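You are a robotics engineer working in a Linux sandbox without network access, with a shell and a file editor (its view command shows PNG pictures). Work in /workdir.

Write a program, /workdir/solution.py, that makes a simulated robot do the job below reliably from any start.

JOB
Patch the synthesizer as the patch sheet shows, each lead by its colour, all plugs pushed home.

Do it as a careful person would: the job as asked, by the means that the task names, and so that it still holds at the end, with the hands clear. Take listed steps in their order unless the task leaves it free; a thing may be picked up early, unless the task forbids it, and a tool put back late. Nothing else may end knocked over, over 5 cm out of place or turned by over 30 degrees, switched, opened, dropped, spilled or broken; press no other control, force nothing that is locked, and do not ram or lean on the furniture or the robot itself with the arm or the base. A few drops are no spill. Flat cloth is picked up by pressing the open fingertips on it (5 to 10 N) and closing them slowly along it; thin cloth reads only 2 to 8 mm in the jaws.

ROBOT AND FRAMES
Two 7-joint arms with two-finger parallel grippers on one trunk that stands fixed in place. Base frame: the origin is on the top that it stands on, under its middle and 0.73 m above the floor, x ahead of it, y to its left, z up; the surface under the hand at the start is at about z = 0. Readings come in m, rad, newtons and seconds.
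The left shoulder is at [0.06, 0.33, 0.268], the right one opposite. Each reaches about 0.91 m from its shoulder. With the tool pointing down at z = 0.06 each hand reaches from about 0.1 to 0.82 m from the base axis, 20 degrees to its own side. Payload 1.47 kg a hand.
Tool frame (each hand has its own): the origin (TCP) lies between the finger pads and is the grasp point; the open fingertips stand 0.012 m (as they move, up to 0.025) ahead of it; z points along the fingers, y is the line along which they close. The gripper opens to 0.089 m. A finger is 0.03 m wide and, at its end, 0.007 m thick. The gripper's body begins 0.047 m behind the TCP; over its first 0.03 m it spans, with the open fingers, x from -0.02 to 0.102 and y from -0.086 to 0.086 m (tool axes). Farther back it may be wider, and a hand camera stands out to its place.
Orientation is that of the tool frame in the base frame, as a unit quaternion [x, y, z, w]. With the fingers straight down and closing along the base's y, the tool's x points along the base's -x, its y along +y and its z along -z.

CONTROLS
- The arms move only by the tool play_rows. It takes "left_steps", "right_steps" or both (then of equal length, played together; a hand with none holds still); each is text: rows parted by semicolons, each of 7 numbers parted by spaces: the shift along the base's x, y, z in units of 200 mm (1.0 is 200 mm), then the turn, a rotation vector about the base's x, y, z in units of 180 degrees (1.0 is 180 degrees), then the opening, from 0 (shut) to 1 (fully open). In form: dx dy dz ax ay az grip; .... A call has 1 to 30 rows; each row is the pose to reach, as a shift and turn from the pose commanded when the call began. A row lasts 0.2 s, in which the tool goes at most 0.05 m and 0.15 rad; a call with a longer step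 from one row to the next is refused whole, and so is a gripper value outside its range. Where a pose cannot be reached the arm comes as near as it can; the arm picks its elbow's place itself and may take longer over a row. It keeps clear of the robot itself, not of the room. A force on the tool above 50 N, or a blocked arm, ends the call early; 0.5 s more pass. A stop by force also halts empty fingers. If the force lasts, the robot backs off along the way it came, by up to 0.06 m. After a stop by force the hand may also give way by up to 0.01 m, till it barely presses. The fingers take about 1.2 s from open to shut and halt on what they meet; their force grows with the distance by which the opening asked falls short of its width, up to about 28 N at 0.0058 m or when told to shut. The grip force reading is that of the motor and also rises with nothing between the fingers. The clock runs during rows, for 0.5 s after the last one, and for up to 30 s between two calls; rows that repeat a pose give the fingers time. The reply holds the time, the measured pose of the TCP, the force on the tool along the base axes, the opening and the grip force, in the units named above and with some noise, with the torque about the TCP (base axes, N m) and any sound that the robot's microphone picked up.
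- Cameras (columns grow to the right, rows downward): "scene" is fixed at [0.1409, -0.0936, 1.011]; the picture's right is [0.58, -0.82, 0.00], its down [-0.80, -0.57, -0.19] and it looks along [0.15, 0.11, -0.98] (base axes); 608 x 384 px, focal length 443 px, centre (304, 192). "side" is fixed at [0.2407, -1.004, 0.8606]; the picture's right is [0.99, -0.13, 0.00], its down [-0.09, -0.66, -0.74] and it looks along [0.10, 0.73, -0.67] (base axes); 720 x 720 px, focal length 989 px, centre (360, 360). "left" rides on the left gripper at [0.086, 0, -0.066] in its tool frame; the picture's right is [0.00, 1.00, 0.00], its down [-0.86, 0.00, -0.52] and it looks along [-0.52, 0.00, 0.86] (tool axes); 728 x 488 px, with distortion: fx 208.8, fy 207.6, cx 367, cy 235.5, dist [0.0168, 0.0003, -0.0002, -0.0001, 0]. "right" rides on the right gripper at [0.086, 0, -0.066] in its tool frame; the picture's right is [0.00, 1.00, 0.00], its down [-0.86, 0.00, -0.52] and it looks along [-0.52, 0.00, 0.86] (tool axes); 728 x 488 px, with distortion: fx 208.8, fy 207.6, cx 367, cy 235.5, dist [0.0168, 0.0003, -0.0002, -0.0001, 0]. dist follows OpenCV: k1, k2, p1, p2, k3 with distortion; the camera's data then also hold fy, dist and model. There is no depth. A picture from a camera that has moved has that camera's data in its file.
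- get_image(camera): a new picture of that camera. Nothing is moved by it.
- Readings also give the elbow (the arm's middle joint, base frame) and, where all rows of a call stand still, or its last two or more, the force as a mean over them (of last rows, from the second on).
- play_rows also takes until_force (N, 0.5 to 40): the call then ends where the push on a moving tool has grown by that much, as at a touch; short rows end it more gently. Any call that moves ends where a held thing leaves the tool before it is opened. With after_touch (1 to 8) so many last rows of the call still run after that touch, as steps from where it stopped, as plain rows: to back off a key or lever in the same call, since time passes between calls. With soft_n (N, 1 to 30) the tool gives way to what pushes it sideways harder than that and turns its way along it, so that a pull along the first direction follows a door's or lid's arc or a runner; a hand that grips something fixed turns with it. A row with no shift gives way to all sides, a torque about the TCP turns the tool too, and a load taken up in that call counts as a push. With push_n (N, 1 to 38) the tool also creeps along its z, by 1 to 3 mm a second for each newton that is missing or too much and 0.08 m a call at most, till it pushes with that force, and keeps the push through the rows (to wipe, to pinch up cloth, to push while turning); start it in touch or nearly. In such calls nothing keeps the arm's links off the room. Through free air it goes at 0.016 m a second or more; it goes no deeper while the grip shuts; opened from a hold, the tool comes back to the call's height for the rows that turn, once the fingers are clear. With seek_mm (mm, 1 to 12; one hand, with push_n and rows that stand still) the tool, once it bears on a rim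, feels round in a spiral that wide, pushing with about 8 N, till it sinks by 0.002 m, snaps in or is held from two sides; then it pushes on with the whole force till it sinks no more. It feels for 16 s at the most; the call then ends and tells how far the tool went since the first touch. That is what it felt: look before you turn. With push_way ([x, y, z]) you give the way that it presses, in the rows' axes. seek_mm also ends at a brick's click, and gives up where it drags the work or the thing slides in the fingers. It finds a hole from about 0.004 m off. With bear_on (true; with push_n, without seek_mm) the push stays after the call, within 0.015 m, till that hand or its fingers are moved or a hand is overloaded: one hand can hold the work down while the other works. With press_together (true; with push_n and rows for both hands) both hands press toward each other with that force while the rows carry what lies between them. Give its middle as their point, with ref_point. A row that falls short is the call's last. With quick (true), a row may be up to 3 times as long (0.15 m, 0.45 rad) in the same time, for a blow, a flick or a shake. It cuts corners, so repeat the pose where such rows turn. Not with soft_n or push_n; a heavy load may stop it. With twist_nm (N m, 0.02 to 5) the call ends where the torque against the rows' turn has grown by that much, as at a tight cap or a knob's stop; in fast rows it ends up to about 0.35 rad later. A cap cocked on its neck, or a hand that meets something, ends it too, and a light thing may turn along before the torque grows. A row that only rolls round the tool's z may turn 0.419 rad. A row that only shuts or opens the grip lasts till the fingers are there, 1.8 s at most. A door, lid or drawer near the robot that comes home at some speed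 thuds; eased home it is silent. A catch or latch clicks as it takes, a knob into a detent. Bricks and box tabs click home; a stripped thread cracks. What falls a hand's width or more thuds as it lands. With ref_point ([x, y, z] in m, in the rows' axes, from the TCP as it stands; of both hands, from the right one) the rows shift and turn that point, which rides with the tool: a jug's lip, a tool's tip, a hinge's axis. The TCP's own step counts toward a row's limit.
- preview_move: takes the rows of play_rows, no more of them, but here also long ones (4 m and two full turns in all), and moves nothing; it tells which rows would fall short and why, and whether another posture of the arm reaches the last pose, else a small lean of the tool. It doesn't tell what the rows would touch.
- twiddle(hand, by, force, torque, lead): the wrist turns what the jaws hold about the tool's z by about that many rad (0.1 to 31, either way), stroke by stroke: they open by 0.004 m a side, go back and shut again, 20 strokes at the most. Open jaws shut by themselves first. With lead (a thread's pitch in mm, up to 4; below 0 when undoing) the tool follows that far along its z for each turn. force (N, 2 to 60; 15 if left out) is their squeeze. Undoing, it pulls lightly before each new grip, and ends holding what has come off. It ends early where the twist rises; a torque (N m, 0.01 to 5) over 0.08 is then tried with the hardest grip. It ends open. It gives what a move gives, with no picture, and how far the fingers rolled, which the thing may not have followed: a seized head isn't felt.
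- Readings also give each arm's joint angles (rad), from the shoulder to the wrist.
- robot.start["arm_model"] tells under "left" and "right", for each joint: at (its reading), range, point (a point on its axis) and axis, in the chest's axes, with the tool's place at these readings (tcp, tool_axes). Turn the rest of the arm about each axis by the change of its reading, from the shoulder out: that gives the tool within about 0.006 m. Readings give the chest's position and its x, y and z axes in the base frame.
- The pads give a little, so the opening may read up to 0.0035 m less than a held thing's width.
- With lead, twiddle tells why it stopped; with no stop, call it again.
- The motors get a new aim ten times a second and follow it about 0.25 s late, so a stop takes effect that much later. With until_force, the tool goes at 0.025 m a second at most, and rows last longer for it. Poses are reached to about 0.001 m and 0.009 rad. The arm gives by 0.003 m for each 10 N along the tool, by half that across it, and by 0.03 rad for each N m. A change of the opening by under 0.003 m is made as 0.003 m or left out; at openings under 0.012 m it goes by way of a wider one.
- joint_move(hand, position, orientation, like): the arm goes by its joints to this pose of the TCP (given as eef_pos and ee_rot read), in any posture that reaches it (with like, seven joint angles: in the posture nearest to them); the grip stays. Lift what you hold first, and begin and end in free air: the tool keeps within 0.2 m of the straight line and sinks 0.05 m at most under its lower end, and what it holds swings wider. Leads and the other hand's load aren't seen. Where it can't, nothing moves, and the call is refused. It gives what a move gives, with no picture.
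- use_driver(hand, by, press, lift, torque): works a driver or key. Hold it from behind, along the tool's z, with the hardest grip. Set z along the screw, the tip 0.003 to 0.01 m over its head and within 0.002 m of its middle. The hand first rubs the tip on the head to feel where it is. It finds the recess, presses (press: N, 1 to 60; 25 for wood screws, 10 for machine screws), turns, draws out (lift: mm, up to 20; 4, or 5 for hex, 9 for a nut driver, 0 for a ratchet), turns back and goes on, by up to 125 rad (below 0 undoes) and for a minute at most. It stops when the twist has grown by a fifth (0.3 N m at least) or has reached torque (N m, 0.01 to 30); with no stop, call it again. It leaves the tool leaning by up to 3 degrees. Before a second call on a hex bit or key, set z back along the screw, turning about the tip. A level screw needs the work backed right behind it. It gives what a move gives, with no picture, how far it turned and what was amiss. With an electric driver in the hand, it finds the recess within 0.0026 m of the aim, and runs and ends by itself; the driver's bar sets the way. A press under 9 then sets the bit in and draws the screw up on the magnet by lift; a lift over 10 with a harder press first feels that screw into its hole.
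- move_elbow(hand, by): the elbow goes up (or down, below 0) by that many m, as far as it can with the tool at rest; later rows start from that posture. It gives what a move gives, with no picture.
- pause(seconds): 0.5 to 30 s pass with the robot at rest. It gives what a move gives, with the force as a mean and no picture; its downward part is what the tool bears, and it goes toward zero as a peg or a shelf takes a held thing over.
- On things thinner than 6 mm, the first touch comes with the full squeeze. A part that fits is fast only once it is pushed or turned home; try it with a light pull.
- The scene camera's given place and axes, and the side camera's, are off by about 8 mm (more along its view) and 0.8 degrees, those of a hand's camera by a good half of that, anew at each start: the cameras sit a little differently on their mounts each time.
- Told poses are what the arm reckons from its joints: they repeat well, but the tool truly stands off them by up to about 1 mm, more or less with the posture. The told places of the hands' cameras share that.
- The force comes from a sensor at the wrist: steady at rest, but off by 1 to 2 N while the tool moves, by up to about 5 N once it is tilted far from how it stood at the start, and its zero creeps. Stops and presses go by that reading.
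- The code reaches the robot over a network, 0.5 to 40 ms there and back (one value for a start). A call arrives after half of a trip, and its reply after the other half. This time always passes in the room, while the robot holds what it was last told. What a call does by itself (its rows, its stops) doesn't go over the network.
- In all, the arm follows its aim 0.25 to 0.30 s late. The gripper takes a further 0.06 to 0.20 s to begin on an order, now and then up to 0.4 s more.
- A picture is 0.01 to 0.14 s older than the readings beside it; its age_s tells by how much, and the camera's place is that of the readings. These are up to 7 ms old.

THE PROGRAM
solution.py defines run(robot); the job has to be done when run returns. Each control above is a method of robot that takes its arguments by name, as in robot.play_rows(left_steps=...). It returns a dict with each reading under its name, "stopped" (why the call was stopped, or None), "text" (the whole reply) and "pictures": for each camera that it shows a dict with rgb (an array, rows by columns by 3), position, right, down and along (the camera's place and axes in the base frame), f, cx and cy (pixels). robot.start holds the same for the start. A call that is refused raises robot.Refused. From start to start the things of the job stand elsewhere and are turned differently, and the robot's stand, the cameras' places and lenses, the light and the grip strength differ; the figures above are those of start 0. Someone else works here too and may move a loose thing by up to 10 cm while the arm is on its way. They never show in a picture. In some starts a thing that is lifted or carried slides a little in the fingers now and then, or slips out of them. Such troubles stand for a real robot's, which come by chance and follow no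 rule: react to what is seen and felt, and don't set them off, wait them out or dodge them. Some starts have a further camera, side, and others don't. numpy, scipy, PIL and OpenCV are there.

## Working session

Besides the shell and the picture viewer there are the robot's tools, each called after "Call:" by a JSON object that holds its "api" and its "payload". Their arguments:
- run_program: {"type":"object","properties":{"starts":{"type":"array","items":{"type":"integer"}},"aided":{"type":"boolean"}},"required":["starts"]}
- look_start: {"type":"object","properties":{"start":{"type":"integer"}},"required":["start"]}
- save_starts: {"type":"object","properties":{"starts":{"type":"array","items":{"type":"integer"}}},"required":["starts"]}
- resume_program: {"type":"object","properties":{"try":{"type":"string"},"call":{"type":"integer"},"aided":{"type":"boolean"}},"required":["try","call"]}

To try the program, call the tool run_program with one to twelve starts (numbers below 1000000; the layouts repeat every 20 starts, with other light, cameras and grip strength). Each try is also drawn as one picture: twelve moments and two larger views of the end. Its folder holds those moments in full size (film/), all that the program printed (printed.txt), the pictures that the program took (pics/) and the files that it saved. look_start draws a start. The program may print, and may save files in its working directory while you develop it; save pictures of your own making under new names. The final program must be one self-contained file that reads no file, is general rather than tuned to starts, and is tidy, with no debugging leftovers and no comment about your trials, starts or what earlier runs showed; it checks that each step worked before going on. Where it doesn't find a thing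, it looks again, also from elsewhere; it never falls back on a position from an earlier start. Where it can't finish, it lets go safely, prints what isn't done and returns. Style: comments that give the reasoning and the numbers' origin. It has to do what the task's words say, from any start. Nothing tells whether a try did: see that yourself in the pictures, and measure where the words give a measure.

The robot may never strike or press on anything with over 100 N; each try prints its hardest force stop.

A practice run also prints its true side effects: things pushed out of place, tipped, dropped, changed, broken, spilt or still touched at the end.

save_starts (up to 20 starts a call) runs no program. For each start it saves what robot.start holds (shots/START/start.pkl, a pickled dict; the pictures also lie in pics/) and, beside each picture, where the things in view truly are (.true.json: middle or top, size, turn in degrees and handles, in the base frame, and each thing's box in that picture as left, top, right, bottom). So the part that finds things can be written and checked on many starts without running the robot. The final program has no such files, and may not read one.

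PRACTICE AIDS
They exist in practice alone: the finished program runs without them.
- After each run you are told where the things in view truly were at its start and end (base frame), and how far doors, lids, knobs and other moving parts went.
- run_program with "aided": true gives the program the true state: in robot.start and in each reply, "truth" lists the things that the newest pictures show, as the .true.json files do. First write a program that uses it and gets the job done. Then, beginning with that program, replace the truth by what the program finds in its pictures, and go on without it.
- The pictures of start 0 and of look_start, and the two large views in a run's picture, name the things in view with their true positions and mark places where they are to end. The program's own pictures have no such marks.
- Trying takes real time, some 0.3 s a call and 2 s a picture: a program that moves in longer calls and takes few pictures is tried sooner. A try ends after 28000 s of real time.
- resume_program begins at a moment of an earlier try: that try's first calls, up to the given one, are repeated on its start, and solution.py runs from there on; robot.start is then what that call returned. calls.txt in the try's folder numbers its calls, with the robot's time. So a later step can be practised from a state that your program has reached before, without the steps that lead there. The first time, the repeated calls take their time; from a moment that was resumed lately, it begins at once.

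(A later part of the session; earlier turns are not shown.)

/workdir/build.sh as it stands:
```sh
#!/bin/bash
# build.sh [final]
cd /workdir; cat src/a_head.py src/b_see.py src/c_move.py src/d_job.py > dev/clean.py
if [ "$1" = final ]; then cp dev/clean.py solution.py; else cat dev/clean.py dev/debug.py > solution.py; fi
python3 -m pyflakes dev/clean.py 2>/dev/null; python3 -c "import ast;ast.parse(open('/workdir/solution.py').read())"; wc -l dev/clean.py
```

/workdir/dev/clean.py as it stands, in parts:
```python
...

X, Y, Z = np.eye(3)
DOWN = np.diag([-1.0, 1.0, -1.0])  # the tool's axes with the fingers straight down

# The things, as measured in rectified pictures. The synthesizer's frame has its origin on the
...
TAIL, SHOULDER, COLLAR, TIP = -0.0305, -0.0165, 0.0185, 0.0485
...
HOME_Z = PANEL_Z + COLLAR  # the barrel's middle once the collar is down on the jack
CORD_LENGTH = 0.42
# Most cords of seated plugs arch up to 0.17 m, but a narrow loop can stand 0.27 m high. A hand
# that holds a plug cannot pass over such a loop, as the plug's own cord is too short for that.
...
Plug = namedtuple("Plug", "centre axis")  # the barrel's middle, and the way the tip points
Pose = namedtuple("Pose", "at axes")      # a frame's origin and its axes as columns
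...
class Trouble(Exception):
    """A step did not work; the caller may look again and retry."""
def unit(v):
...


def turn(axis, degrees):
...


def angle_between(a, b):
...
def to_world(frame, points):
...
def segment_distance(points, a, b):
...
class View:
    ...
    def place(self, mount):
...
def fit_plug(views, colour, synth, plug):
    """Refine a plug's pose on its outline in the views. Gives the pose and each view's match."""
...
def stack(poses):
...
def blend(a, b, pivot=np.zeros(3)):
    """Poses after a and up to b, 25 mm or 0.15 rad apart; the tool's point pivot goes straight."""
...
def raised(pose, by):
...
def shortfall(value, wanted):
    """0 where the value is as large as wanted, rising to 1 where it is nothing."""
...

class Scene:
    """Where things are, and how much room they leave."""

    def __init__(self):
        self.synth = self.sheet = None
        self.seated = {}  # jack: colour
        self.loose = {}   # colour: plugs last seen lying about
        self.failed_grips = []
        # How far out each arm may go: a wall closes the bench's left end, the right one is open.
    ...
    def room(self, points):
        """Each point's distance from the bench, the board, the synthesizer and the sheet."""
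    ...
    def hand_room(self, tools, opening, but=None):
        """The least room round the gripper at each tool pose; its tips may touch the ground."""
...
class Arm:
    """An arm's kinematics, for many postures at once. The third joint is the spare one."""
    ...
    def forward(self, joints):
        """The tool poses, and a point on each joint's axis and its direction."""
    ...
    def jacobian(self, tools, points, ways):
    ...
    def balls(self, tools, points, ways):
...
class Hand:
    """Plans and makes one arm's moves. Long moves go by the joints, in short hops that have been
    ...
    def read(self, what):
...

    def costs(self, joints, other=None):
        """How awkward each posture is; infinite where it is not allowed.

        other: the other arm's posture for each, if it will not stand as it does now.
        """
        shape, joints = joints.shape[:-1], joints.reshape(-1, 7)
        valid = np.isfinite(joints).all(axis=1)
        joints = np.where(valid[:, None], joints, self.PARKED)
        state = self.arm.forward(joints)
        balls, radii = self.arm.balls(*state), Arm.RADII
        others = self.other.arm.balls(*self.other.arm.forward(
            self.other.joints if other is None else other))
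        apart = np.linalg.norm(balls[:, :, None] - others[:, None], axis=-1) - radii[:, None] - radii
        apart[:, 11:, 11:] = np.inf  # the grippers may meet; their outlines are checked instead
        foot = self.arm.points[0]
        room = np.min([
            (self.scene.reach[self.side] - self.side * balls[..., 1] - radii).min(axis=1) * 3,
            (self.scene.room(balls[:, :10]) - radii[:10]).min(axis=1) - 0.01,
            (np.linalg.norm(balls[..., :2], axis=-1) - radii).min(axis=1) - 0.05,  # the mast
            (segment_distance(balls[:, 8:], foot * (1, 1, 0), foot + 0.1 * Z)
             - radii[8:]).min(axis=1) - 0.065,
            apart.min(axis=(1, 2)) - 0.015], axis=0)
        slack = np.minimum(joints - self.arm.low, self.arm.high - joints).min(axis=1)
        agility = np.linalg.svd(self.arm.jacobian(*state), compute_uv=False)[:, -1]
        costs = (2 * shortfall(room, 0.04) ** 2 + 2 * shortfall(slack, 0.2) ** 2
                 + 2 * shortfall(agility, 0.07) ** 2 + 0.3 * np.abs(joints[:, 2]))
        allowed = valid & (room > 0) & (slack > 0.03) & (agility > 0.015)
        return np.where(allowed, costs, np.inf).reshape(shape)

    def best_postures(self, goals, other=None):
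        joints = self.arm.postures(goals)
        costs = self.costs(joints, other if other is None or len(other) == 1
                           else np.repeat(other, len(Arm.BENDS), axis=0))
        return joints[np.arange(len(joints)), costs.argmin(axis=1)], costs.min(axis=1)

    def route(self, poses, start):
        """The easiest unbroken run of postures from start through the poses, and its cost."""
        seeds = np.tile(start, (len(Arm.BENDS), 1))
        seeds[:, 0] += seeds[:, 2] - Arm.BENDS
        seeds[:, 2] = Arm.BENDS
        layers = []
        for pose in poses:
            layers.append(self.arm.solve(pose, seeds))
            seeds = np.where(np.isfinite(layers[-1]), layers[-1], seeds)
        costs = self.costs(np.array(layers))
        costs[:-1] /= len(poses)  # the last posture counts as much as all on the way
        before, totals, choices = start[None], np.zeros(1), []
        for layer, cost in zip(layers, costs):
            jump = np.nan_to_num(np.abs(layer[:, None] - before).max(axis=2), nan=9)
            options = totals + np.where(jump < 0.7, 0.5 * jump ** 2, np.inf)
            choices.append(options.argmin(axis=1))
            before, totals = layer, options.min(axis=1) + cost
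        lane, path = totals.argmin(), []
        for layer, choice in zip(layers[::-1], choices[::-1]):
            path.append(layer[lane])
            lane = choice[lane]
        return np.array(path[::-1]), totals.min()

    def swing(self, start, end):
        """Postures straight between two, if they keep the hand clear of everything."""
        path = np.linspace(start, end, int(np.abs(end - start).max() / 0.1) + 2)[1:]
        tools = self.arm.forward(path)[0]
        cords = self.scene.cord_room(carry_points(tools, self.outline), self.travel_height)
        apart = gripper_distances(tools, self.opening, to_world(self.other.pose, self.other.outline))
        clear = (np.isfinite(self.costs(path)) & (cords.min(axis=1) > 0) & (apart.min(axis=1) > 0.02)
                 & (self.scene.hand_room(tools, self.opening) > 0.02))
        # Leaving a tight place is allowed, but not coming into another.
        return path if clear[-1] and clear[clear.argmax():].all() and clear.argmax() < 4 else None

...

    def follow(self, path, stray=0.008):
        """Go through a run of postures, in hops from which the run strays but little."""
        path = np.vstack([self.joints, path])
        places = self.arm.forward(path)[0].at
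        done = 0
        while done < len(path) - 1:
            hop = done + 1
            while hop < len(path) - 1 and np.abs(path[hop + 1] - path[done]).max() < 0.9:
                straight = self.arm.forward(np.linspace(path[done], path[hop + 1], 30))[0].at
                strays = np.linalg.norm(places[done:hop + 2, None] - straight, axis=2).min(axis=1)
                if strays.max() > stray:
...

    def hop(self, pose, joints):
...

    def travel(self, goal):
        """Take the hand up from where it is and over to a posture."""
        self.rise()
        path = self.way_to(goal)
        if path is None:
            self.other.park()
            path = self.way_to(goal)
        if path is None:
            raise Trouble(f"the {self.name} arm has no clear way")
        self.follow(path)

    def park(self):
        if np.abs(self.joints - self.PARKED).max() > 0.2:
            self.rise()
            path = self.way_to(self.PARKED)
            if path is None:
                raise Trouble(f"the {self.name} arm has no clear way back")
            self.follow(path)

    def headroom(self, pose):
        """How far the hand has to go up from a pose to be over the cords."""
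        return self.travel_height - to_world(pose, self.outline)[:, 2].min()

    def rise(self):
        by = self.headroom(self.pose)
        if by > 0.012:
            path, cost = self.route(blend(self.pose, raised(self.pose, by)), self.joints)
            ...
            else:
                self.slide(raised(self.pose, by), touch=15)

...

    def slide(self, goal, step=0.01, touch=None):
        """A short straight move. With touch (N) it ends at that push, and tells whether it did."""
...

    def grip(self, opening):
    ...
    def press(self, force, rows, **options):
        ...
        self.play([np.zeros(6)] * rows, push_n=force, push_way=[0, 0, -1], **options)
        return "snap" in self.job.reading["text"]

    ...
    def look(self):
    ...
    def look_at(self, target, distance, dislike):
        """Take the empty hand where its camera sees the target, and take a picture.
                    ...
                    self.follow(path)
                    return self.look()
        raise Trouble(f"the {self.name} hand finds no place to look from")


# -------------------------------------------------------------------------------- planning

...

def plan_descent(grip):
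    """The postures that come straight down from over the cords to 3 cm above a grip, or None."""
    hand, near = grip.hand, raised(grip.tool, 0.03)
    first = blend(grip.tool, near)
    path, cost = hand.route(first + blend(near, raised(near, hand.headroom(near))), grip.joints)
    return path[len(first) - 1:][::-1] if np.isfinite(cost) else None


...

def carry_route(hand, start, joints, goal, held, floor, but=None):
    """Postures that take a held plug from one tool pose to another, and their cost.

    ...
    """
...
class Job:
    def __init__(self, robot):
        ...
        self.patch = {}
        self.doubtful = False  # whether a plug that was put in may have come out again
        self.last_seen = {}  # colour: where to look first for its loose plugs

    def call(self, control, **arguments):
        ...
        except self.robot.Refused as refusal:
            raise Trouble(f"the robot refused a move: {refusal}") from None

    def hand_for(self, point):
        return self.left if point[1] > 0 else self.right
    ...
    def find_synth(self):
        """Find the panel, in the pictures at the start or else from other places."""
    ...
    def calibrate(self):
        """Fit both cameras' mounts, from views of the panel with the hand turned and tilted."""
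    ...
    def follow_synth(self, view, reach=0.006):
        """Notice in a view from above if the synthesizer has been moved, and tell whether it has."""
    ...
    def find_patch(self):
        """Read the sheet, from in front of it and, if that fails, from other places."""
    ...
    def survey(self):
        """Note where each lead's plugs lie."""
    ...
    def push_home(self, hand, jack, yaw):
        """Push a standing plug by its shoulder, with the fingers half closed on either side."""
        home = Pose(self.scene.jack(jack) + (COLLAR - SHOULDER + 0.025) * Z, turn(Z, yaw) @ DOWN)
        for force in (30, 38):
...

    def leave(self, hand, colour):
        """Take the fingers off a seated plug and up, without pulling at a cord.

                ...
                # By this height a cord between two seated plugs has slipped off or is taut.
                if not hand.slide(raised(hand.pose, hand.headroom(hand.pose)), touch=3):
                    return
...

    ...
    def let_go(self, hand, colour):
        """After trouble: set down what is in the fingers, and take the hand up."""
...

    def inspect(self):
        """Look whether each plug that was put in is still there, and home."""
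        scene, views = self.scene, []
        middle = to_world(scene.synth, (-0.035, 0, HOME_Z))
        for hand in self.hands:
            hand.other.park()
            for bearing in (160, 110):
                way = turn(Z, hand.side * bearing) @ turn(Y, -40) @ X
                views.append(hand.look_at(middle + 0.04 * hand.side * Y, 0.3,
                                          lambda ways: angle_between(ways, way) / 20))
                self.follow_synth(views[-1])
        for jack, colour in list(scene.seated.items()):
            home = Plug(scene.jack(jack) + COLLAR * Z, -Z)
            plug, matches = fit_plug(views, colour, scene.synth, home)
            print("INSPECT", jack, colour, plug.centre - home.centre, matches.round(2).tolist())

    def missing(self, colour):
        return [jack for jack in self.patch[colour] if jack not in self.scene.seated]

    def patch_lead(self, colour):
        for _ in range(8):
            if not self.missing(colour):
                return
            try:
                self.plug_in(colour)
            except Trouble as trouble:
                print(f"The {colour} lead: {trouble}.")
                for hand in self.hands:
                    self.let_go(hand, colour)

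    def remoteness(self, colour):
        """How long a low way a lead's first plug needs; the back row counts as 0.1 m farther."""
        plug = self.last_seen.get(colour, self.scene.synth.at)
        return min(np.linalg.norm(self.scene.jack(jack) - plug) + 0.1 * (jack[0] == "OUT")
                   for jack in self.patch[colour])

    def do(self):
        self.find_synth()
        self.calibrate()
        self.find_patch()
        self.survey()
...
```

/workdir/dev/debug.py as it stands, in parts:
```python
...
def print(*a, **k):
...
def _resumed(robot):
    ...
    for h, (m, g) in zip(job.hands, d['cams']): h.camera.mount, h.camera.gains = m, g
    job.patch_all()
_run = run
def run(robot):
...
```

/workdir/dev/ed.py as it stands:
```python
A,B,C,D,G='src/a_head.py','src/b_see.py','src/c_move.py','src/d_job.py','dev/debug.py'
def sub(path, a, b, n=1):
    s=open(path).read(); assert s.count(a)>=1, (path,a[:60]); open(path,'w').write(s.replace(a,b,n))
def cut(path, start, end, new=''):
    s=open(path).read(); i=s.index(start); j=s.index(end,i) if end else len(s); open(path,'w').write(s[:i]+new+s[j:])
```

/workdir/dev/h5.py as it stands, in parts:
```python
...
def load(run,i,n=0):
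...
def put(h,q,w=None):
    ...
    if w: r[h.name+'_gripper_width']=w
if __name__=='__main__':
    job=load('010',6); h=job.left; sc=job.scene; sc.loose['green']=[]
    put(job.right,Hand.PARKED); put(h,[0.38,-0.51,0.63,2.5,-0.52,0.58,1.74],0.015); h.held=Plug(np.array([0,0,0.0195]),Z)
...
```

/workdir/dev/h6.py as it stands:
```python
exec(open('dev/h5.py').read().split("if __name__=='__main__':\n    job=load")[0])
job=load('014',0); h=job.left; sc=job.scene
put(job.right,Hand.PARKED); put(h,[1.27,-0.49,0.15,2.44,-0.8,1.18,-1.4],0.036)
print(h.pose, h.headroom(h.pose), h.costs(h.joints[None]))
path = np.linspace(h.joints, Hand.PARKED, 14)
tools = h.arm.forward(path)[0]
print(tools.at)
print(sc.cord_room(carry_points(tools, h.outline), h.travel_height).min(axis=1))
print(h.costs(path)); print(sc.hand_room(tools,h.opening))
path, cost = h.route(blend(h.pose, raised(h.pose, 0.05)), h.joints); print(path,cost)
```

```bash
cd /workdir && cat >> dev/h6.py <<'E'
st=h.arm.forward(path0:=np.linspace(h.joints, Hand.PARKED, 14)); balls=h.arm.balls(*st)
print(sc.reach); print((balls[...,1]+Arm.RADII).round(3)[:3])
print(sc.room(balls[:,:10]).min(axis=1))
print((np.linalg.norm(balls[..., :2], axis=-1) - Arm.RADII).min(axis=1))
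E
python3 dev/h6.py | tail -8; grep -n "#" runs/013_start0/log.txt | awk '/ l #/' | sed -n '1,400p' | grep -n -E "t4(2[0-9]|3[0-5]) " | cut -c1-200
```

```text
[[nan nan nan nan nan nan nan]
 [nan nan nan nan nan nan nan]] inf
{1: 0.465, -1: 0.62}
[[0.433 0.476 0.481 0.46  0.366 0.297 0.243 0.188 0.14  0.05  0.055 0.066 0.042 0.03 ]
 [0.43  0.471 0.484 0.448 0.365 0.297 0.244 0.19  0.142 0.051 0.058 0.07  0.047 0.029]
 [0.428 0.466 0.485 0.437 0.365 0.299 0.246 0.194 0.148 0.058 0.065 0.077 0.054 0.03 ]]
[0.41  0.41  0.41  0.41  0.41  0.41  0.411 0.411 0.411 0.411 0.411 0.411 0.411 0.411]
[0.049 0.074 0.101 0.13  0.159 0.188 0.217 0.239 0.255 0.249 0.238 0.228 0.219 0.211]
136:448:[ 317]     play_ l #248 t421 [0.287, 0.0015, 0.0951] q [ 1.18 -0.    0.1   2.61 -1.32  0.8  -0.75]  F [1.5, -0.3, 0.4] w 0.0151  ['the left tool went since the first touch: [-0.0015, -0.0001, 
137:451:[ 319]     play_ l #249 t423 [0.2869, 0.0015, 0.095] q [ 1.18 -0.    0.1   2.61 -1.32  0.8  -0.75]  F [0.9, -0.6, -0.8] w 0.0257  
138:453:[ 319]     joint l #250 t424 [0.2872, 0.0018, 0.1026] q [ 1.18 -0.03  0.1   2.62 -1.3   0.8  -0.78] dq0.03 F [1.4, -0.4, -1.1] w 0.0259  
139:454:[ 320]     play_ l #251 t425 [0.2872, 0.0018, 0.1026] q [ 1.18 -0.03  0.1   2.62 -1.3   0.8  -0.78]  F [1.2, -0.3, -0.9] w 0.0359  
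140:456:[ 321]     play_ l #252 t427 [0.2568, 0.0013, 0.1153] q [ 1.22 -0.09  0.15  2.64 -1.18  0.86 -0.81]  F [1.1, -1.0, -0.9] w 0.0359 2.5 
141:457:[ 324]     play_ l #253 t435 [0.2568, 0.0014, 0.3002] q [ 1.27 -0.48  0.15  2.47 -0.81  1.16 -1.37]  F [1.1, -0.5, -1.3] w 0.0359 2.5 
```

```bash
cd /workdir && cp -r src dev/old3 && cat > /tmp/e.py <<'E'
exec(open('dev/ed.py').read())
cut(C,'    def costs(self, joints, other=None):','    def best_postures','''    def margins(self, joints, other=None):
        """For each posture, what is left of each thing that the arm needs, as a share of plenty.

        other: the other arm's posture for each, if it will not stand as it does now.
        """
        state = self.arm.forward(joints)
        balls, radii, foot = self.arm.balls(*state), Arm.RADII, self.arm.points[0]
        others = self.other.arm.balls(*self.other.arm.forward(
            self.other.joints if other is None else other))
        apart = np.linalg.norm(balls[:, :, None] - others[:, None], axis=-1) - radii[:, None] - radii
        apart[:, 11:, 11:] = np.inf  # the grippers may meet; their outlines are checked instead
        wall = self.scene.reach[self.side] - self.side * balls[..., 1] - radii
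        work = self.scene.room(balls[:, :10]) - radii[:10]
        mast = np.linalg.norm(balls[..., :2], axis=-1) - radii
        shoulder = segment_distance(balls[:, 8:], foot * (1, 1, 0), foot + 0.1 * Z) - radii[8:]
        slack = np.minimum(joints - self.arm.low, self.arm.high - joints)
        agility = np.linalg.svd(self.arm.jacobian(*state), compute_uv=False)
        needs = ((wall, 0, 0.013), (work, 0.01, 0.05), (mast, 0.05, 0.09), (shoulder, 0.065, 0.105),
                 (apart.min(axis=2), 0.015, 0.055), (slack, 0.03, 0.2), (agility, 0.015, 0.06))
        return np.column_stack([(value.min(axis=1) - least) / (plenty - least)
                                for value, least, plenty in needs])

    def costs(self, joints, other=None, start=None):
        """How awkward each posture is; infinite where it is not allowed.

        From a start that is itself too tight, the arm may pass through others that are as tight.
        """
        shape, joints = joints.shape[:-1], joints.reshape(-1, 7)
        valid = np.isfinite(joints).all(axis=1)
        joints = np.where(valid[:, None], joints, self.PARKED)
        margins = self.margins(joints, other)
        least = 0 if start is None else np.minimum(self.margins(start[None]) - 0.25, 0)
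        costs = 2 * np.sum(shortfall(margins, 1) ** 2, axis=1) + 0.3 * np.abs(joints[:, 2])
        return np.where(valid & (margins > least).all(axis=1), costs, np.inf).reshape(shape)

''')
sub(C,'costs = self.costs(np.array(layers))','costs = self.costs(np.array(layers), start=start)')
cut(C,'        clear = (np.isfinite(self.costs(path))','    def follow(','''        clear = ((cords.min(axis=1) > 0) & (apart.min(axis=1) > 0.02)
                 & (self.scene.hand_room(tools, self.opening) > 0.02))
        # Leaving a tight place is allowed, but not coming into another.
        if clear.argmax() < 4 and clear[clear.argmax():].all():
            return path if np.isfinite(self.costs(path, start=start)).all() else None
        return None

    def way_to(self, goal, tries=0):
        """Postures that lead to a goal: straight, by the parking place, or by a random stop."""
        stops = [[]]
        if self.held is None:  # a held plug's cord would not reach round by the parking place
            stops += [[self.PARKED], [self.PARKED * (1, 1, 1, 1, 1, 1, 0)]]
        for share in np.linspace(0.1, 0.6, tries):
            stops.append([self.joints + share * (goal - self.joints) + RANDOM.normal(0, 0.25, 7)])
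        for stop in stops:
            ends, legs = [self.joints, *stop, goal], []
            for a, b in zip(ends, ends[1:]):
                legs.append(self.swing(a, b))
                if legs[-1] is None:
                    break
            else:
                return np.concatenate(legs)
        return None

''')
cut(C,'    def travel(self, goal):','    def headroom','''    def travel(self, goal):
        """Take the hand up from where it is and over to a posture."""
        self.rise()
        path = self.way_to(goal)
        if path is None:
            self.other.park()
            path = self.way_to(goal, 100)
        if path is None:
            raise Trouble(f"the {self.name} arm has no clear way")
        self.follow(path)

    def park(self):
        if np.abs(self.joints - self.PARKED).max() < 0.2:
            return
        self.rise()
        for _ in range(3):
            path = self.way_to(self.PARKED, 100)
            if path is not None:
                self.follow(path)
                return
            # The robot keeps clear of itself, and there is more room toward the parking place.
            parked = self.arm.forward(self.PARKED)[0].at[0]
            self.creep(Pose(self.pose.at + 0.07 * unit(parked - self.pose.at), self.pose.axes), 6)
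        raise Trouble(f"the {self.name} arm has no clear way back")

''')
sub(C,'self.slide(raised(self.pose, by), touch=15)','self.creep(raised(self.pose, by), 15)')
sub(C,'    def slide(self, goal, step=0.01','''    def creep(self, goal, touch):
        """A long straight move that ends at a push of touch (N), and tells whether it did."""
        for pose in blend(self.pose, goal)[::-3][::-1]:
            if self.slide(pose, touch=touch):
                return True
            # The robot has picked the elbow's place; swing it back if that is a tight one.
            path, cost = self.route([self.pose], self.joints)
            if cost + 0.7 < self.costs(self.joints, start=self.joints):
                self.hop(self.pose, path[0])
        return False

    def slide(self, goal, step=0.01''')
sub(C,'''                    return self.look()
        raise Trouble''','''                    return self.look()
        if np.abs(self.joints - self.PARKED).max() > 0.2:
            self.park()
            return self.look_at(target, distance, dislike)
        raise Trouble''')
sub(A,"X, Y, Z = np.eye(3)\n","X, Y, Z = np.eye(3)\nRANDOM = np.random.default_rng(0)\n")
sub(A,"CORD_LENGTH = 0.42\n","")
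sub(D,"if not hand.slide(raised(hand.pose, hand.headroom(hand.pose)), touch=3):","if not hand.creep(raised(hand.pose, hand.headroom(hand.pose)), 3):")
sub(D,'''            raise Trouble(f"the robot refused a move: {refusal}") from None
''','''            raise Trouble(f"the robot refused a move: {refusal}") from None
        self.doubtful |= heard(self.reading, "pop")
''')
sub(C,'return "snap" in self.job.reading["text"]','return heard(self.job.reading, "snap")')
sub(C,'class Scene:','''def heard(reading, sound):
    return any("heard" in line and sound in line for line in reading["text"].splitlines())


class Scene:''')
cut(D,'    def inspect(self):',None,'''    def inspect(self):
        """Look at the plugs that were put in. Those that are gone are struck off; those that
        stand proud are given as a list of their jacks."""
        scene, views = self.scene, []
        middle = to_world(scene.synth, (-0.035, 0, HOME_Z))
        for hand in self.hands:
            hand.other.park()
            for bearing in (160, 110):
                way = turn(Z, hand.side * bearing) @ turn(Y, -40) @ X
                views.append(hand.look_at(middle + 0.04 * hand.side * Y, 0.3,
                                          lambda ways: angle_between(ways, way) / 20))
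                self.follow_synth(views[-1])
        self.doubtful, self.proud = False, []
        for jack, colour in list(scene.seated.items()):
            home = Plug(scene.jack(jack) + COLLAR * Z, -Z)
            plug, matches = fit_plug(views, colour, scene.synth, home)
            off = plug.centre - home.centre
            plain = matches[matches[:, 0] > 0.35, 1]
            if len(plain) and (np.median(plain) < 0.5 or np.linalg.norm(off[:2]) > 0.004
                               or angle_between(plug.axis, -Z) > 12):
                print(f"The {colour} plug is no longer in its jack.")
                del scene.seated[jack]
                self.last_seen[colour] = home.centre
            elif off[2] > 0.006:  # before it snaps home, a plug stands 10 mm higher
                self.proud.append(jack)

    def finish_push(self, jack):
        """Come down over a plug that stands proud, and push it home."""
        scene, colour, plans = self.scene, self.scene.seated[jack], []
        yaws = np.arange(-180, 180, 15)
        tools = stack([pushing_pose(scene.jack(jack), yaw) for yaw in yaws])
        hand = self.hand_for(scene.jack(jack))
        hand.other.park()
        joints, costs = hand.best_postures(tools)
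        costs += 5 * shortfall(scene.hand_room(tools, 0.036), 0.01)
        for i in np.argsort(costs)[:min(6, np.isfinite(costs).sum())]:
            path = plan_descent(hand, Pose(tools.at[i], tools.axes[i]), joints[i])
            if path is not None:
                hand.grip(0.036)
                hand.travel(path[0])
                hand.follow(path[1:])
                self.push_home(hand, jack, yaws[i])
                self.leave(hand, colour)
                return
        raise Trouble("the hand has no room over its jack")

    def missing(self, colour):
        return [jack for jack in self.patch[colour] if jack not in self.scene.seated]

    def attempt(self, colour, step, *arguments):
        """Do a step for a lead; after trouble, leave the hands empty and raised."""
        try:
            step(*arguments)
        except Trouble as trouble:
            print(f"The {colour} lead: {trouble}.")
            for hand in self.hands:
                self.let_go(hand, colour)

    def remoteness(self, colour):
        """How long a low way a lead's first plug needs; the back row counts as 0.1 m farther."""
        plug = self.last_seen.get(colour, self.scene.synth.at)
        return min(np.linalg.norm(self.scene.jack(jack) - plug) + 0.1 * (jack[0] == "OUT")
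                   for jack in self.patch[colour])

    def patch_all(self):
        # The leads with the longest way go first, while no cords cross it.
        colours = sorted(self.patch, key=self.remoteness, reverse=True)
        for _ in range(4):
            for colour in colours:
                for _ in range(6):
                    if self.missing(colour):
                        self.attempt(colour, self.plug_in, colour)
                        if self.doubtful:
                            self.inspect()
            for jack in self.proud:
                self.attempt(self.scene.seated[jack], self.finish_push, jack)
            self.inspect()
            if not self.left_undone():
                return

    def left_undone(self):
        if not self.patch:
            return ["no lead is patched"]
        name = "{} jack {}".format
        return ([f"no {colour} plug is in the {name(row, column + 1)}"
                 for colour in self.patch for row, column in self.missing(colour)]
                + [f"the plug in the {name(row, column + 1)} is not home" for row, column in self.proud])

    def do(self):
        self.find_synth()
        self.calibrate()
        self.find_patch()
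        self.survey()
        self.patch_all()


def run(robot):
    job = Job(robot)
    try:
        job.do()
    except Trouble as trouble:
        print(f"Giving up: {trouble}.")
    for hand in job.hands:
        try:
            hand.park()
        except Trouble as trouble:
            print(f"Clearing away: {trouble}.")
    undone = job.left_undone()
    print("Not done: " + "; ".join(undone) + "." if undone else "All four leads are patched.")
''')
sub(D,"        self.doubtful = False  # whether","        self.proud = []        # the jacks whose plugs were seen not to be home\n        self.doubtful = False  # whether")
sub(D,'''def plan_descent(grip):
    """The postures that come straight down from over the cords to 3 cm above a grip, or None."""
    hand, near = grip.hand, raised(grip.tool, 0.03)
    first = blend(grip.tool, near)
    path, cost = hand.route(first + blend(near, raised(near, hand.headroom(near))), grip.joints)
''','''def plan_descent(hand, tool, joints):
    """The postures that come straight down from over the cords to 3 cm above a pose, or None."""
    near = raised(tool, 0.03)
    first = blend(tool, near)
    path, cost = hand.route(first + blend(near, raised(near, hand.headroom(near))), joints)
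''')
s=open(D).read().replace('plan_descent(grip)','plan_descent(grip.hand, grip.tool, grip.joints)'); open(D,'w').write(s)
sub(D,'def carry_route(','''def pushing_pose(place, yaw):
    """The tool pose with the fingertips on the shoulder of a plug that is home at a place."""
    return Pose(place + (COLLAR - SHOULDER + 0.025) * Z, turn(Z, yaw) @ DOWN)


def carry_route(''')
sub(D,"home = Pose(self.scene.jack(jack) + (COLLAR - SHOULDER + 0.025) * Z, turn(Z, yaw) @ DOWN)","home = pushing_pose(self.scene.jack(jack), yaw)")
sub(D,"scene, colour, plans = self.scene, self.scene.seated[jack], []","scene, colour = self.scene, self.scene.seated[jack]")
sub(G,"    job.patch_all()\n","    job.patch_all(); [h.park() for h in job.hands]; print(job.left_undone())\n")
E
python3 /tmp/e.py && ./build.sh && grep -h "heard" runs/013_start0/log.txt | cut -c1-300 | head -4; grep -h "pop" runs/010*/log.txt | cut -c1-300 | head -2; cat > dev/h6.py <<'E'
exec(open('dev/h5.py').read().split("if __name__=='__main__':\n    job=load")[0])
job=load('014',0); h=job.left; sc=job.scene
put(job.right,Hand.PARKED); put(h,[1.27,-0.49,0.15,2.44,-0.8,1.18,-1.4],0.036)
print(h.margins(h.joints[None]),h.margins(Hand.PARKED[None]))
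t=time.time(); print(h.way_to(Hand.PARKED) is None, h.way_to(Hand.PARKED,100), time.time()-t)
print(h.route([h.pose],h.joints), h.costs(h.joints,start=h.joints))
E
python3 dev/h6.py
```

```text
1775 dev/clean.py
[  57]   NOTE t103 ['the right tool went since the first touch: [-0.0012, 0.0006, -0.0207]', 'heard: snap', 'stopped in row 5 (right hand): it sank and bears again, or is held from two sides; the commanded pose is now the measured one']
[  57]     play_ r #59 t103 [0.3453, -0.0444, 0.0966] q [ 0.9  -0.04  0.08  2.6  -1.13  0.63 -1.02]  F [-0.3, 1.1, 1.5] w 0.0151  ['the right tool went since the first touch: [-0.0012, 0.0006, -0.0207]', 'heard: snap', 'stopped in row 5 (right hand): it sank and bears again, or is held from two side
[ 123]   NOTE t202 ['the right tool went since the first touch: [0.0002, 0.0005, -0.0186]', 'heard: snap', 'stopped in row 5 (right hand): it sank and bears again, or is held from two sides; the commanded pose is now the measured one']
[ 123]     play_ r #121 t202 [0.3102, 0.103, 0.1077] q [ 1.01  0.25  0.04  2.1  -0.02  0.78 -0.17]  F [0.5, 0.1, 1.4] w 0.0151  ['the right tool went since the first touch: [0.0002, 0.0005, -0.0186]', 'heard: snap', 'stopped in row 5 (right hand): it sank and bears again, or is held from two sides; 
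[ 206]     joint r #152 t265 [0.31, 0.1017, 0.2206] q [ 1.    0.09  0.05  1.96 -0.    1.07  2.8 ] dq0.05 F [0.0, 0.0, 0.4] w 0.0257  ['heard: pop']
[[-1.261  8.49  -0.029  3.91   4.579  3.353  2.383]] [[ 1.16   8.536  4.017  6.386 10.126  4.261  1.654]]
True [[ 1.17  -0.478  0.122  2.382 -0.818  1.176 -1.414]
 [ 1.071 -0.466  0.093  2.323 -0.836  1.172 -1.427]
 [ 0.971 -0.454  0.065  2.265 -0.854  1.168 -1.441]
 [ 0.871 -0.442  0.036  2.206 -0.872  1.164 -1.455]
 [ 0.772 -0.43   0.008  2.148 -0.89   1.16  -1.468]
 [ 0.672 -0.418 -0.021  2.089 -0.908  1.155 -1.482]
 [ 0.605 -0.421 -0.019  2.075 -0.817  1.11  -1.564]
 [ 0.537 -0.424 -0.017  2.061 -0.726  1.064 -1.646]
 [ 0.47  -0.427 -0.015  2.047 -0.636  1.019 -1.728]
 [ 0.403 -0.431 -0.012  2.033 -0.545  0.973 -1.809]
 [ 0.336 -0.434 -0.01   2.02  -0.454  0.928 -1.891]
 [ 0.269 -0.437 -0.008  2.006 -0.363  0.882 -1.973]
 [ 0.202 -0.44  -0.006  1.992 -0.272  0.837 -2.055]
 [ 0.134 -0.444 -0.004  1.978 -0.182  0.791 -2.136]
 [ 0.067 -0.447 -0.002  1.964 -0.091  0.746 -2.218]
 [ 0.    -0.45   0.     1.95   0.     0.7   -2.3  ]] 0.2046658992767334
(array([[ 0.706, -0.619,  0.6  ,  2.474, -0.519,  0.994, -1.622]]), np.float64(7.576124338499692)) 12.383898932729158
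```

```bash
cd /workdir && ./rs 013 5
```

```text
013_start0 clock 434.9 [('330', 'play_rows'), ('331', 'preview_move'), ('332', 'preview_move')]
```

Call:
{"api": "resume_program", "payload": {"try": "013_start0", "call": 330, "aided": true}}

```text
start 0: the program ran to its end; ended at 1292 s after 635 calls; force stops 0; side effects: none; picture: runs/015_start0/film.png
truly, at the start (base frame, m): yellow synthesizer lead middle [0.414, -0.238, 0.013]; yellow synthesizer plug middle [0.274, -0.216, 0.017], turned -90.0 degrees; yellow synthesizer plug middle [0.274, -0.26, 0.017], turned -90.0 degrees; green synthesizer lead middle [0.414, 0.287, 0.013]; green synthesizer plug middle [0.273, 0.309, 0.017], turned -90.0 degrees; green synthesizer plug middle [0.273, 0.265, 0.017], turned -90.0 degrees; red synthesizer lead middle [0.414, -0.333, 0.013]; red synthesizer plug middle [0.274, -0.311, 0.017], turned -90.0 degrees; red synthesizer plug middle [0.274, -0.355, 0.017], turned -90.0 degrees; blue synthesizer lead middle [0.414, 0.192, 0.013]; blue synthesizer plug middle [0.273, 0.214, 0.017], turned -90.0 degrees; blue synthesizer plug middle [0.273, 0.17, 0.017], turned -90.0 degrees; desktop synthesizer middle [0.37, -0.023, 0.045], turned -90.0 degrees; synthesizer kit board middle [0.37, -0.023, 0.005], turned -90.0 degrees; patch sheet middle [0.65, -0.045, 0.133], turned -91.0 degrees
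truly, at the end (base frame, m): yellow synthesizer lead middle [0.404, 0.016, 0.107]; yellow synthesizer plug middle [0.374, 0.1, 0.076], turned 101.0 degrees; yellow synthesizer plug middle [0.346, -0.106, 0.076], turned -113.0 degrees; green synthesizer lead middle [0.396, 0.014, 0.126]; green synthesizer plug middle [0.401, -0.099, 0.076], turned 83.0 degrees; green synthesizer plug middle [0.333, -0.007, 0.076], turned -103.0 degrees; red synthesizer lead middle [0.395, 0.096, 0.105]; red synthesizer plug middle [0.387, 0.0, 0.076], turned -89.0 degrees; red synthesizer plug middle [0.313, 0.142, 0.076], turned 14.0 degrees; blue synthesizer lead middle [0.364, 0.133, 0.108]; blue synthesizer plug middle [0.326, 0.042, 0.076], turned -78.0 degrees; blue synthesizer plug middle [0.368, 0.149, 0.076], turned -120.0 degrees
The blue lead: the other hand cannot come to the plug.
The yellow lead: the yellow plug is not where it was.
The yellow plug did not find its jack; it is gripped anew.
The yellow plug did not find its jack; it is gripped anew.
The yellow plug did not find its jack; it is gripped anew.
The yellow lead: the plug does not find its jack.
The yellow lead: something lies under the fingers.
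The yellow lead: the other hand cannot come to the plug.
[]
```

```bash
cd /workdir && ./lg 015 210 | sed -n '1,175p' | grep -v -E "^\[ *[0-9]+\] (let_go|plug_in|find_loose|choose_grip|take|bring|insert) ?[a-z]*( \(.*)?$"
```

```text
[   2] SNAP 0 clock 434.9
[  13]   <- find_loose 10.6s ['c[0.2428 0.1505 0.0165] ax[-0.979  0.112 -0.169]']
[  13]      TRUTH [('b', [0.309, 0.002, 0.076], -90.0, 0), ('b', [0.24, 0.151, 0.017], 69.0, 81)]
[  13]   <- choose_grip 0.1s left c[0.2428 0.1505 0.0165] ax[-0.979  0.112 -0.169] open 0.030 cost 1.72 held [ 0.0002 -0.      0.0192] [0.98 0.   0.21] q [ 0.77 -0.21 -0.    2.91 -0.06  0.51 -2.42]
[  22]   <- take 8.7s c[0.2428 0.1509 0.0165] ax[-0.979  0.112 -0.169]
[  22]      TRUTH [('b', [0.309, 0.002, 0.076], -89.0, 0), ('b', [0.24, 0.151, 0.017], 69.0, 81)]
[  22] regrip blue
[  30]   <- regrip TROUBLE the other hand cannot come to the plug 
[  30]   <- plug_in TROUBLE the other hand cannot come to the plug 
[  30] PRINT The blue lead: the other hand cannot come to the plug.
[  30] lay_down blue
[  46] SNAP 1 clock 505.1
[  53]   <- find_loose 7.3s ['c[0.3693 0.1826 0.0189] ax[ 0.776  0.602 -0.186]']
[  53]      TRUTH [('b', [0.31, 0.003, 0.076], -89.0, 0), ('b', [0.372, 0.184, 0.018], -60.0, 80)]
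[  54]   <- choose_grip 0.1s left c[0.3693 0.1826 0.0189] ax[ 0.776  0.602 -0.186] open 0.023 cost 1.89 held [ 0.0135 -0.      0.0171] [ 0.91 -0.   -0.42] q [ 0.16  0.18 -0.    2.48  0.71  0.96  0.23]
[  64]   <- take 10.0s c[0.3695 0.1822 0.0189] ax[ 0.78   0.598 -0.185]
[  64]      TRUTH [('b', [0.31, 0.003, 0.076], -89.0, 0), ('b', [0.37, 0.182, 0.017], -69.0, 83)]
[  64] regrip blue
[  73]   probe c[ 0.3656 -0.0237  0.2749] ax[ 0.695 -0.121 -0.708] [('b', [0.31, 0.003, 0.076], -89.0, 0), ('b', [0.365, -0.025, 0.274], -137.0, 49)]
[ 101]   <- bring 8.2s -140
[ 104]   probe c[0.364  0.1021 0.1102] ax[ 0.     0.008 -1.   ] [('b', [0.31, 0.003, 0.076], -89.0, 0), ('b', [0.364, 0.102, 0.109], -129.0, 0)]
[ 113]   NOTE t583 ['the left tool went since the first touch: [0.0014, 0.0005, -0.0195]', 'heard: snap', 'stopped in row 5 (left hand): it sank and bears again, or is held from two sides; the commanded pose is
[ 114]   probe c[0.3656 0.1022 0.0766] ax[-0.012 -0.007 -1.   ] [('b', [0.31, 0.003, 0.076], -89.0, 0), ('b', [0.366, 0.102, 0.076], -129.0, 0)]
[ 115] leave blue
[ 121]      TRUTH [('b', [0.31, 0.003, 0.076], -89.0, 0), ('b', [0.366, 0.102, 0.076], -129.0, 0)]
[ 121]      TRUTH [('b', [0.31, 0.003, 0.076], -89.0, 0), ('b', [0.366, 0.102, 0.076], -129.0, 0)]
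[ 121] SNAP 2 clock 598.5
[ 131]   <- find_loose 9.9s ['c[ 0.2762 -0.2156  0.0165] ax[-1.    -0.008  0.   ]', 'c[ 0.2764 -0.2595  0.0165] ax[-1.    -0.004 -0.   ]']
[ 131]      TRUTH [('y', [0.274, -0.216, 0.017], -90.0, 90), ('y', [0.274, -0.26, 0.017], -90.0, 90)]
[ 131] choose_direct
[ 134]   <- choose_direct 2.5s ('right c[ 0.2764 -0.2595  0.0165] ax[-1.    -0.004 -0.   ] open 0.030 cost 0.87 held [-0.0083 -0.      0.0234] [ 0.64 -0.    0.77] q [-0.49  0.43  0.6   2.31 -0.01  1.31 -2.83]',
[ 140]   <- take 6.7s c[ 0.2766 -0.2573  0.0165] ax[-0.992  0.129 -0.   ]
[ 140]      TRUTH [('y', [0.274, -0.216, 0.017], -90.0, 90), ('y', [0.273, -0.257, 0.017], -97.0, 90)]
[ 150]   <- bring 9.3s -30
[ 151]   probe c[ 0.3096 -0.1485  0.1097] ax[-0.001 -0.002 -1.   ] [('y', [0.272, -0.202, 0.017], -176.0, 82), ('y', [0.309, -0.148, 0.106], -121.0, 1)]
[ 158]   NOTE t651 ['the right tool went since the first touch: [0.0, 0.0003, -0.0228]', 'heard: snap', 'stopped in row 5 (right hand): it sank and bears again, or is held from two sides; the commanded pose is 
[ 159]   probe c[ 0.3114 -0.1486  0.0774] ax[ 0.103 -0.055 -0.993] [('y', [0.272, -0.203, 0.017], -142.0, 82), ('y', [0.31, -0.148, 0.076], -122.0, 1)]
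[ 159] leave yellow
[ 166]      TRUTH [('y', [0.272, -0.203, 0.017], -142.0, 82), ('y', [0.31, -0.148, 0.076], -122.0, 1)]
[ 166]      TRUTH [('y', [0.272, -0.203, 0.017], -142.0, 82), ('y', [0.31, -0.148, 0.076], -122.0, 1)]
[ 166] SNAP 3 clock 666.3
[ 178]   <- find_loose 11.5s ['c[ 0.2755 -0.2016  0.0173] ax[-0.976 -0.154 -0.153]']
[ 178]      TRUTH [('y', [0.272, -0.203, 0.017], -142.0, 82), ('y', [0.31, -0.148, 0.076], -122.0, 1)]
[ 178]   <- choose_grip 0.0s None
[ 178]   <- choose_grip 0.1s right c[ 0.2755 -0.2016  0.0173] ax[-0.976 -0.154 -0.153] open 0.030 cost 3.40 held [-0.0423 -0.      0.0088] [0.91 0.   0.42] q [ 0.83 -0.21 -0.3   2.87 -0.02  0.76 -2.87]
[ 186]   <- take 7.8s c[ 0.2745 -0.1984  0.0172] ax[-0.946 -0.287 -0.151]
[ 186]      TRUTH [('y', [0.272, -0.2, 0.018], -130.0, 81), ('y', [0.31, -0.148, 0.076], -122.0, 0)]
[ 186] draw_out yellow
[ 193]      TRUTH [('y', [0.271, -0.245, 0.017], -150.0, 82), ('y', [0.31, -0.148, 0.076], -122.0, 0)]
[ 193] SNAP 4 clock 715.3
[ 204]   <- find_loose 11.1s ['c[ 0.2724 -0.2458  0.0151] ax[-0.877 -0.434 -0.207]']
[ 205]      TRUTH [('y', [0.271, -0.245, 0.017], -150.0, 82), ('y', [0.31, -0.148, 0.076], -122.0, 0)]
[ 205]   <- choose_grip 0.1s right c[ 0.2724 -0.2458  0.0151] ax[-0.877 -0.434 -0.207] open 0.030 cost 1.43 held [ 0.0049 -0.      0.0213] [-0.9  -0.    0.43] q [ 0.38 -0.19 -0.    2.86 -0.02  0.71 -0.21]
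[ 209]   <- take TROUBLE the yellow plug is not where it was [('y', [0.229, -0.252, 0.017], -61.0, 90), ('y', [0.31, -0.148, 0.076], -122.0, 0), ('g', [0.365, -0.148, 0.076], 75.0, 0), ('g', [0.31, -0.047, 0.07
[ 209]   <- plug_in TROUBLE the yellow plug is not where it was 
[ 209] PRINT The yellow lead: the yellow plug is not where it was.
[ 211] SNAP 5 clock 741.8
[ 220]   <- find_loose 9.4s ['c[ 0.2314 -0.2498  0.0165] ax[-0.889 -0.458 -0.   ]']
[ 221]      TRUTH [('y', [0.229, -0.25, 0.017], -63.0, 90), ('y', [0.31, -0.148, 0.076], -122.0, 0)]
[ 221]   <- choose_grip 0.2s right c[ 0.2314 -0.2498  0.0165] ax[-0.889 -0.458 -0.   ] open 0.030 cost 1.53 held [-0.0062  0.      0.0221] [0.91 0.   0.42] q [-0.36 -0.21  0.9   2.81  0.14  0.91  2.9 ]
[ 229]   <- take 8.2s c[ 0.2322 -0.2511  0.0165] ax[-0.818 -0.576 -0.001]
[ 229]      TRUTH [('y', [0.23, -0.253, 0.016], -55.0, 90), ('y', [0.31, -0.148, 0.076], -122.0, 0)]
[ 229] regrip yellow
[ 241]   probe c[ 0.3528 -0.1     0.2363] ax[-0.877  0.338 -0.342] [('y', [0.35, -0.099, 0.235], -122.0, 70), ('y', [0.31, -0.147, 0.076], -122.0, 0)]
[ 296]   <- bring 9.7s 70
[ 299]   probe c[0.3647 0.0514 0.1109] ax[ 0.003  0.001 -1.   ] [('y', [0.364, 0.053, 0.106], -112.0, 1), ('y', [0.346, -0.106, 0.076], -114.0, 0)]
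[ 328]   probe c[0.3586 0.0539 0.1053] ax[ 0.005  0.002 -1.   ] [('y', [0.357, 0.051, 0.102], -114.0, 26), ('y', [0.346, -0.106, 0.076], -114.0, 0)]
[ 328] PRINT The yellow plug did not find its jack; it is gripped anew.
[ 328] regrip yellow
[ 340]   probe c[ 0.3576 -0.0974  0.2379] ax[-0.24   0.664 -0.708] [('y', [0.353, -0.096, 0.235], -144.0, 50), ('y', [0.346, -0.106, 0.076], -114.0, 0)]
[ 373]   <- bring 8.3s 80
[ 376]   probe c[0.3638 0.0514 0.1099] ax[ 0.     0.002 -1.   ] [('y', [0.363, 0.051, 0.107], -110.0, 1), ('y', [0.346, -0.106, 0.076], -114.0, 0)]
[ 406]   probe c[0.3586 0.0546 0.107 ] ax[ 0.008 -0.004 -1.   ] [('y', [0.357, 0.051, 0.105], -111.0, 14), ('y', [0.346, -0.106, 0.076], -114.0, 1)]
[ 406] PRINT The yellow plug did not find its jack; it is gripped anew.
[ 406] regrip yellow
[ 417]   probe c[ 0.3578 -0.0973  0.2379] ax[-0.244  0.666 -0.705] [('y', [0.354, -0.097, 0.236], -157.0, 47), ('y', [0.346, -0.106, 0.076], -114.0, 0)]
[ 447]   <- bring 6.9s 80
[ 449]   probe c[0.3647 0.0516 0.1111] ax[-0.002  0.002 -1.   ] [('y', [0.364, 0.052, 0.109], -112.0, 0), ('y', [0.346, -0.106, 0.076], -114.0, 0)]
[ 482]   probe c[0.366  0.0585 0.1067] ax[-0.004  0.004 -1.   ] [('y', [0.365, 0.057, 0.105], -111.0, 11), ('y', [0.346, -0.106, 0.076], -114.0, 0)]
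[ 482] PRINT The yellow plug did not find its jack; it is gripped anew.
[ 482] regrip yellow
[ 493]   probe c[ 0.3579 -0.097   0.2377] ax[-0.247  0.664 -0.706] [('y', [0.356, -0.096, 0.236], -160.0, 46), ('y', [0.346, -0.106, 0.076], -114.0, 0)]
[ 520]   <- insert TROUBLE the plug does not find its jack [('y', [0.358, -0.096, 0.238], -167.0, 45), ('y', [0.346, -0.106, 0.076], -114.0, 0), ('g', [0.401, -0.099, 0.076], 83.0, 0), ('g', [0.333, -0.007, 0.0
[ 520]   <- plug_in TROUBLE the plug does not find its jack 
[ 520] PRINT The yellow lead: the plug does not find its jack.
[ 520] lay_down yellow
[ 538] SNAP 6 clock 1021.5
[ 542]   NOTE t1025 ['heard: thud']
[ 551]   <- find_loose 12.6s ['c[ 0.3462 -0.1061  0.0788] ax[ 0.036  0.011 -0.999]']
[ 551]      TRUTH [('y', [0.334, -0.279, 0.017], 65.0, 90), ('y', [0.346, -0.106, 0.076], -114.0, 0)]
[ 552]   <- choose_grip 0.5s right c[ 0.3462 -0.1061  0.0788] ax[ 0.036  0.011 -0.999] open 0.030 cost 1.87 held [-0.0055  0.      0.0198] [0.5  0.   0.86] q [ 0.64  0.27 -0.    2.07  0.04  1.3  -0.11]
[ 562]   <- take TROUBLE something lies under the fingers [('y', [0.334, -0.278, 0.017], 47.0, 90), ('y', [0.346, -0.106, 0.076], -114.0, 0), ('g', [0.401, -0.099, 0.076], 83.0, 1), ('g', [0.333, -0.007, 0.076]
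[ 562]   <- plug_in TROUBLE something lies under the fingers 
[ 562] PRINT The yellow lead: something lies under the fingers.
[ 564] SNAP 7 clock 1058.8
[ 572]   <- find_loose 8.7s ['c[ 0.3368 -0.2797  0.0165] ax[-0.736  0.677  0.   ]']
[ 573]      TRUTH [('y', [0.335, -0.278, 0.017], 47.0, 90), ('y', [0.346, -0.106, 0.076], -114.0, 1)]
[ 573]   <- choose_grip 0.2s right c[ 0.3368 -0.2797  0.0165] ax[-0.736  0.677  0.   ] open 0.030 cost 0.46 held [-0.004  -0.      0.0185] [-1. -0.  0.] q [ 0.15 -0.16 -0.    2.89  0.    0.41  0.89]
[ 579]   <- take 6.6s c[ 0.3366 -0.2799  0.0165] ax[-0.738  0.675  0.   ]
[ 580]      TRUTH [('y', [0.335, -0.278, 0.017], 55.0, 90), ('y', [0.346, -0.106, 0.076], -114.0, 1)]
[ 580] regrip yellow
[ 586]   <- regrip TROUBLE the other hand cannot come to the plug 
[ 586]   <- plug_in TROUBLE the other hand cannot come to the plug 
[ 586] PRINT The yellow lead: the other hand cannot come to the plug.
[ 586] lay_down yellow
[ 600] inspect
[ 602]   SYNTH MOVED 44 [0.0197 0.0482 0.    ] 0.131958426011748
[ 611] SNAP 8 clock 1139.0
[ 621]   <- find_loose 10.1s ['c[ 0.2953 -0.3611  0.0151] ax[-0.904 -0.404 -0.139]']
[ 622]      TRUTH [('y', [0.293, -0.362, 0.017], 93.0, 82), ('y', [0.346, -0.106, 0.076], -114.0, 0)]
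[ 622]   <- choose_grip 0.2s right c[ 0.2953 -0.3611  0.0151] ax[-0.904 -0.404 -0.139] open 0.030 cost 0.50 held [-0.0052  0.      0.0215] [0.91 0.   0.42] q [-0.03 -0.13 -0.    2.8  -0.19  0.75  2.85]
[ 628]   <- take 6.2s c[ 0.2954 -0.3613  0.0151] ax[-0.904 -0.403 -0.139]
[ 628]      TRUTH [('y', [0.294, -0.361, 0.017], 114.0, 90), ('y', [0.346, -0.106, 0.076], -114.0, 0)]
[ 628] regrip yellow
[ 639]   probe c[ 0.3524 -0.0521  0.2359] ax[-0.879  0.337 -0.339] [('y', [0.35, -0.053, 0.236], 72.0, 76), ('y', [0.346, -0.106, 0.076], -114.0, 0)]
[ 673]   <- bring 7.6s 80
[ 675]   probe c[0.3743 0.0985 0.1107] ax[ 0.003 -0.002 -1.   ] [('y', [0.374, 0.099, 0.109], 109.0, 0), ('y', [0.346, -0.106, 0.076], -113.0, 1)]
[ 685]   NOTE t1234 ['the right tool went since the first touch: [-0.0002, -0.0005, -0.0132]', 'stopped in row 5 (right hand): it sank and bears again, or is held from two sides; the commanded pose is now the m
[ 685]   probe c[0.3746 0.0982 0.0837] ax[-0.001  0.003 -1.   ] [('y', [0.374, 0.099, 0.082], 109.0, 1), ('y', [0.346, -0.106, 0.076], -113.0, 1)]
```

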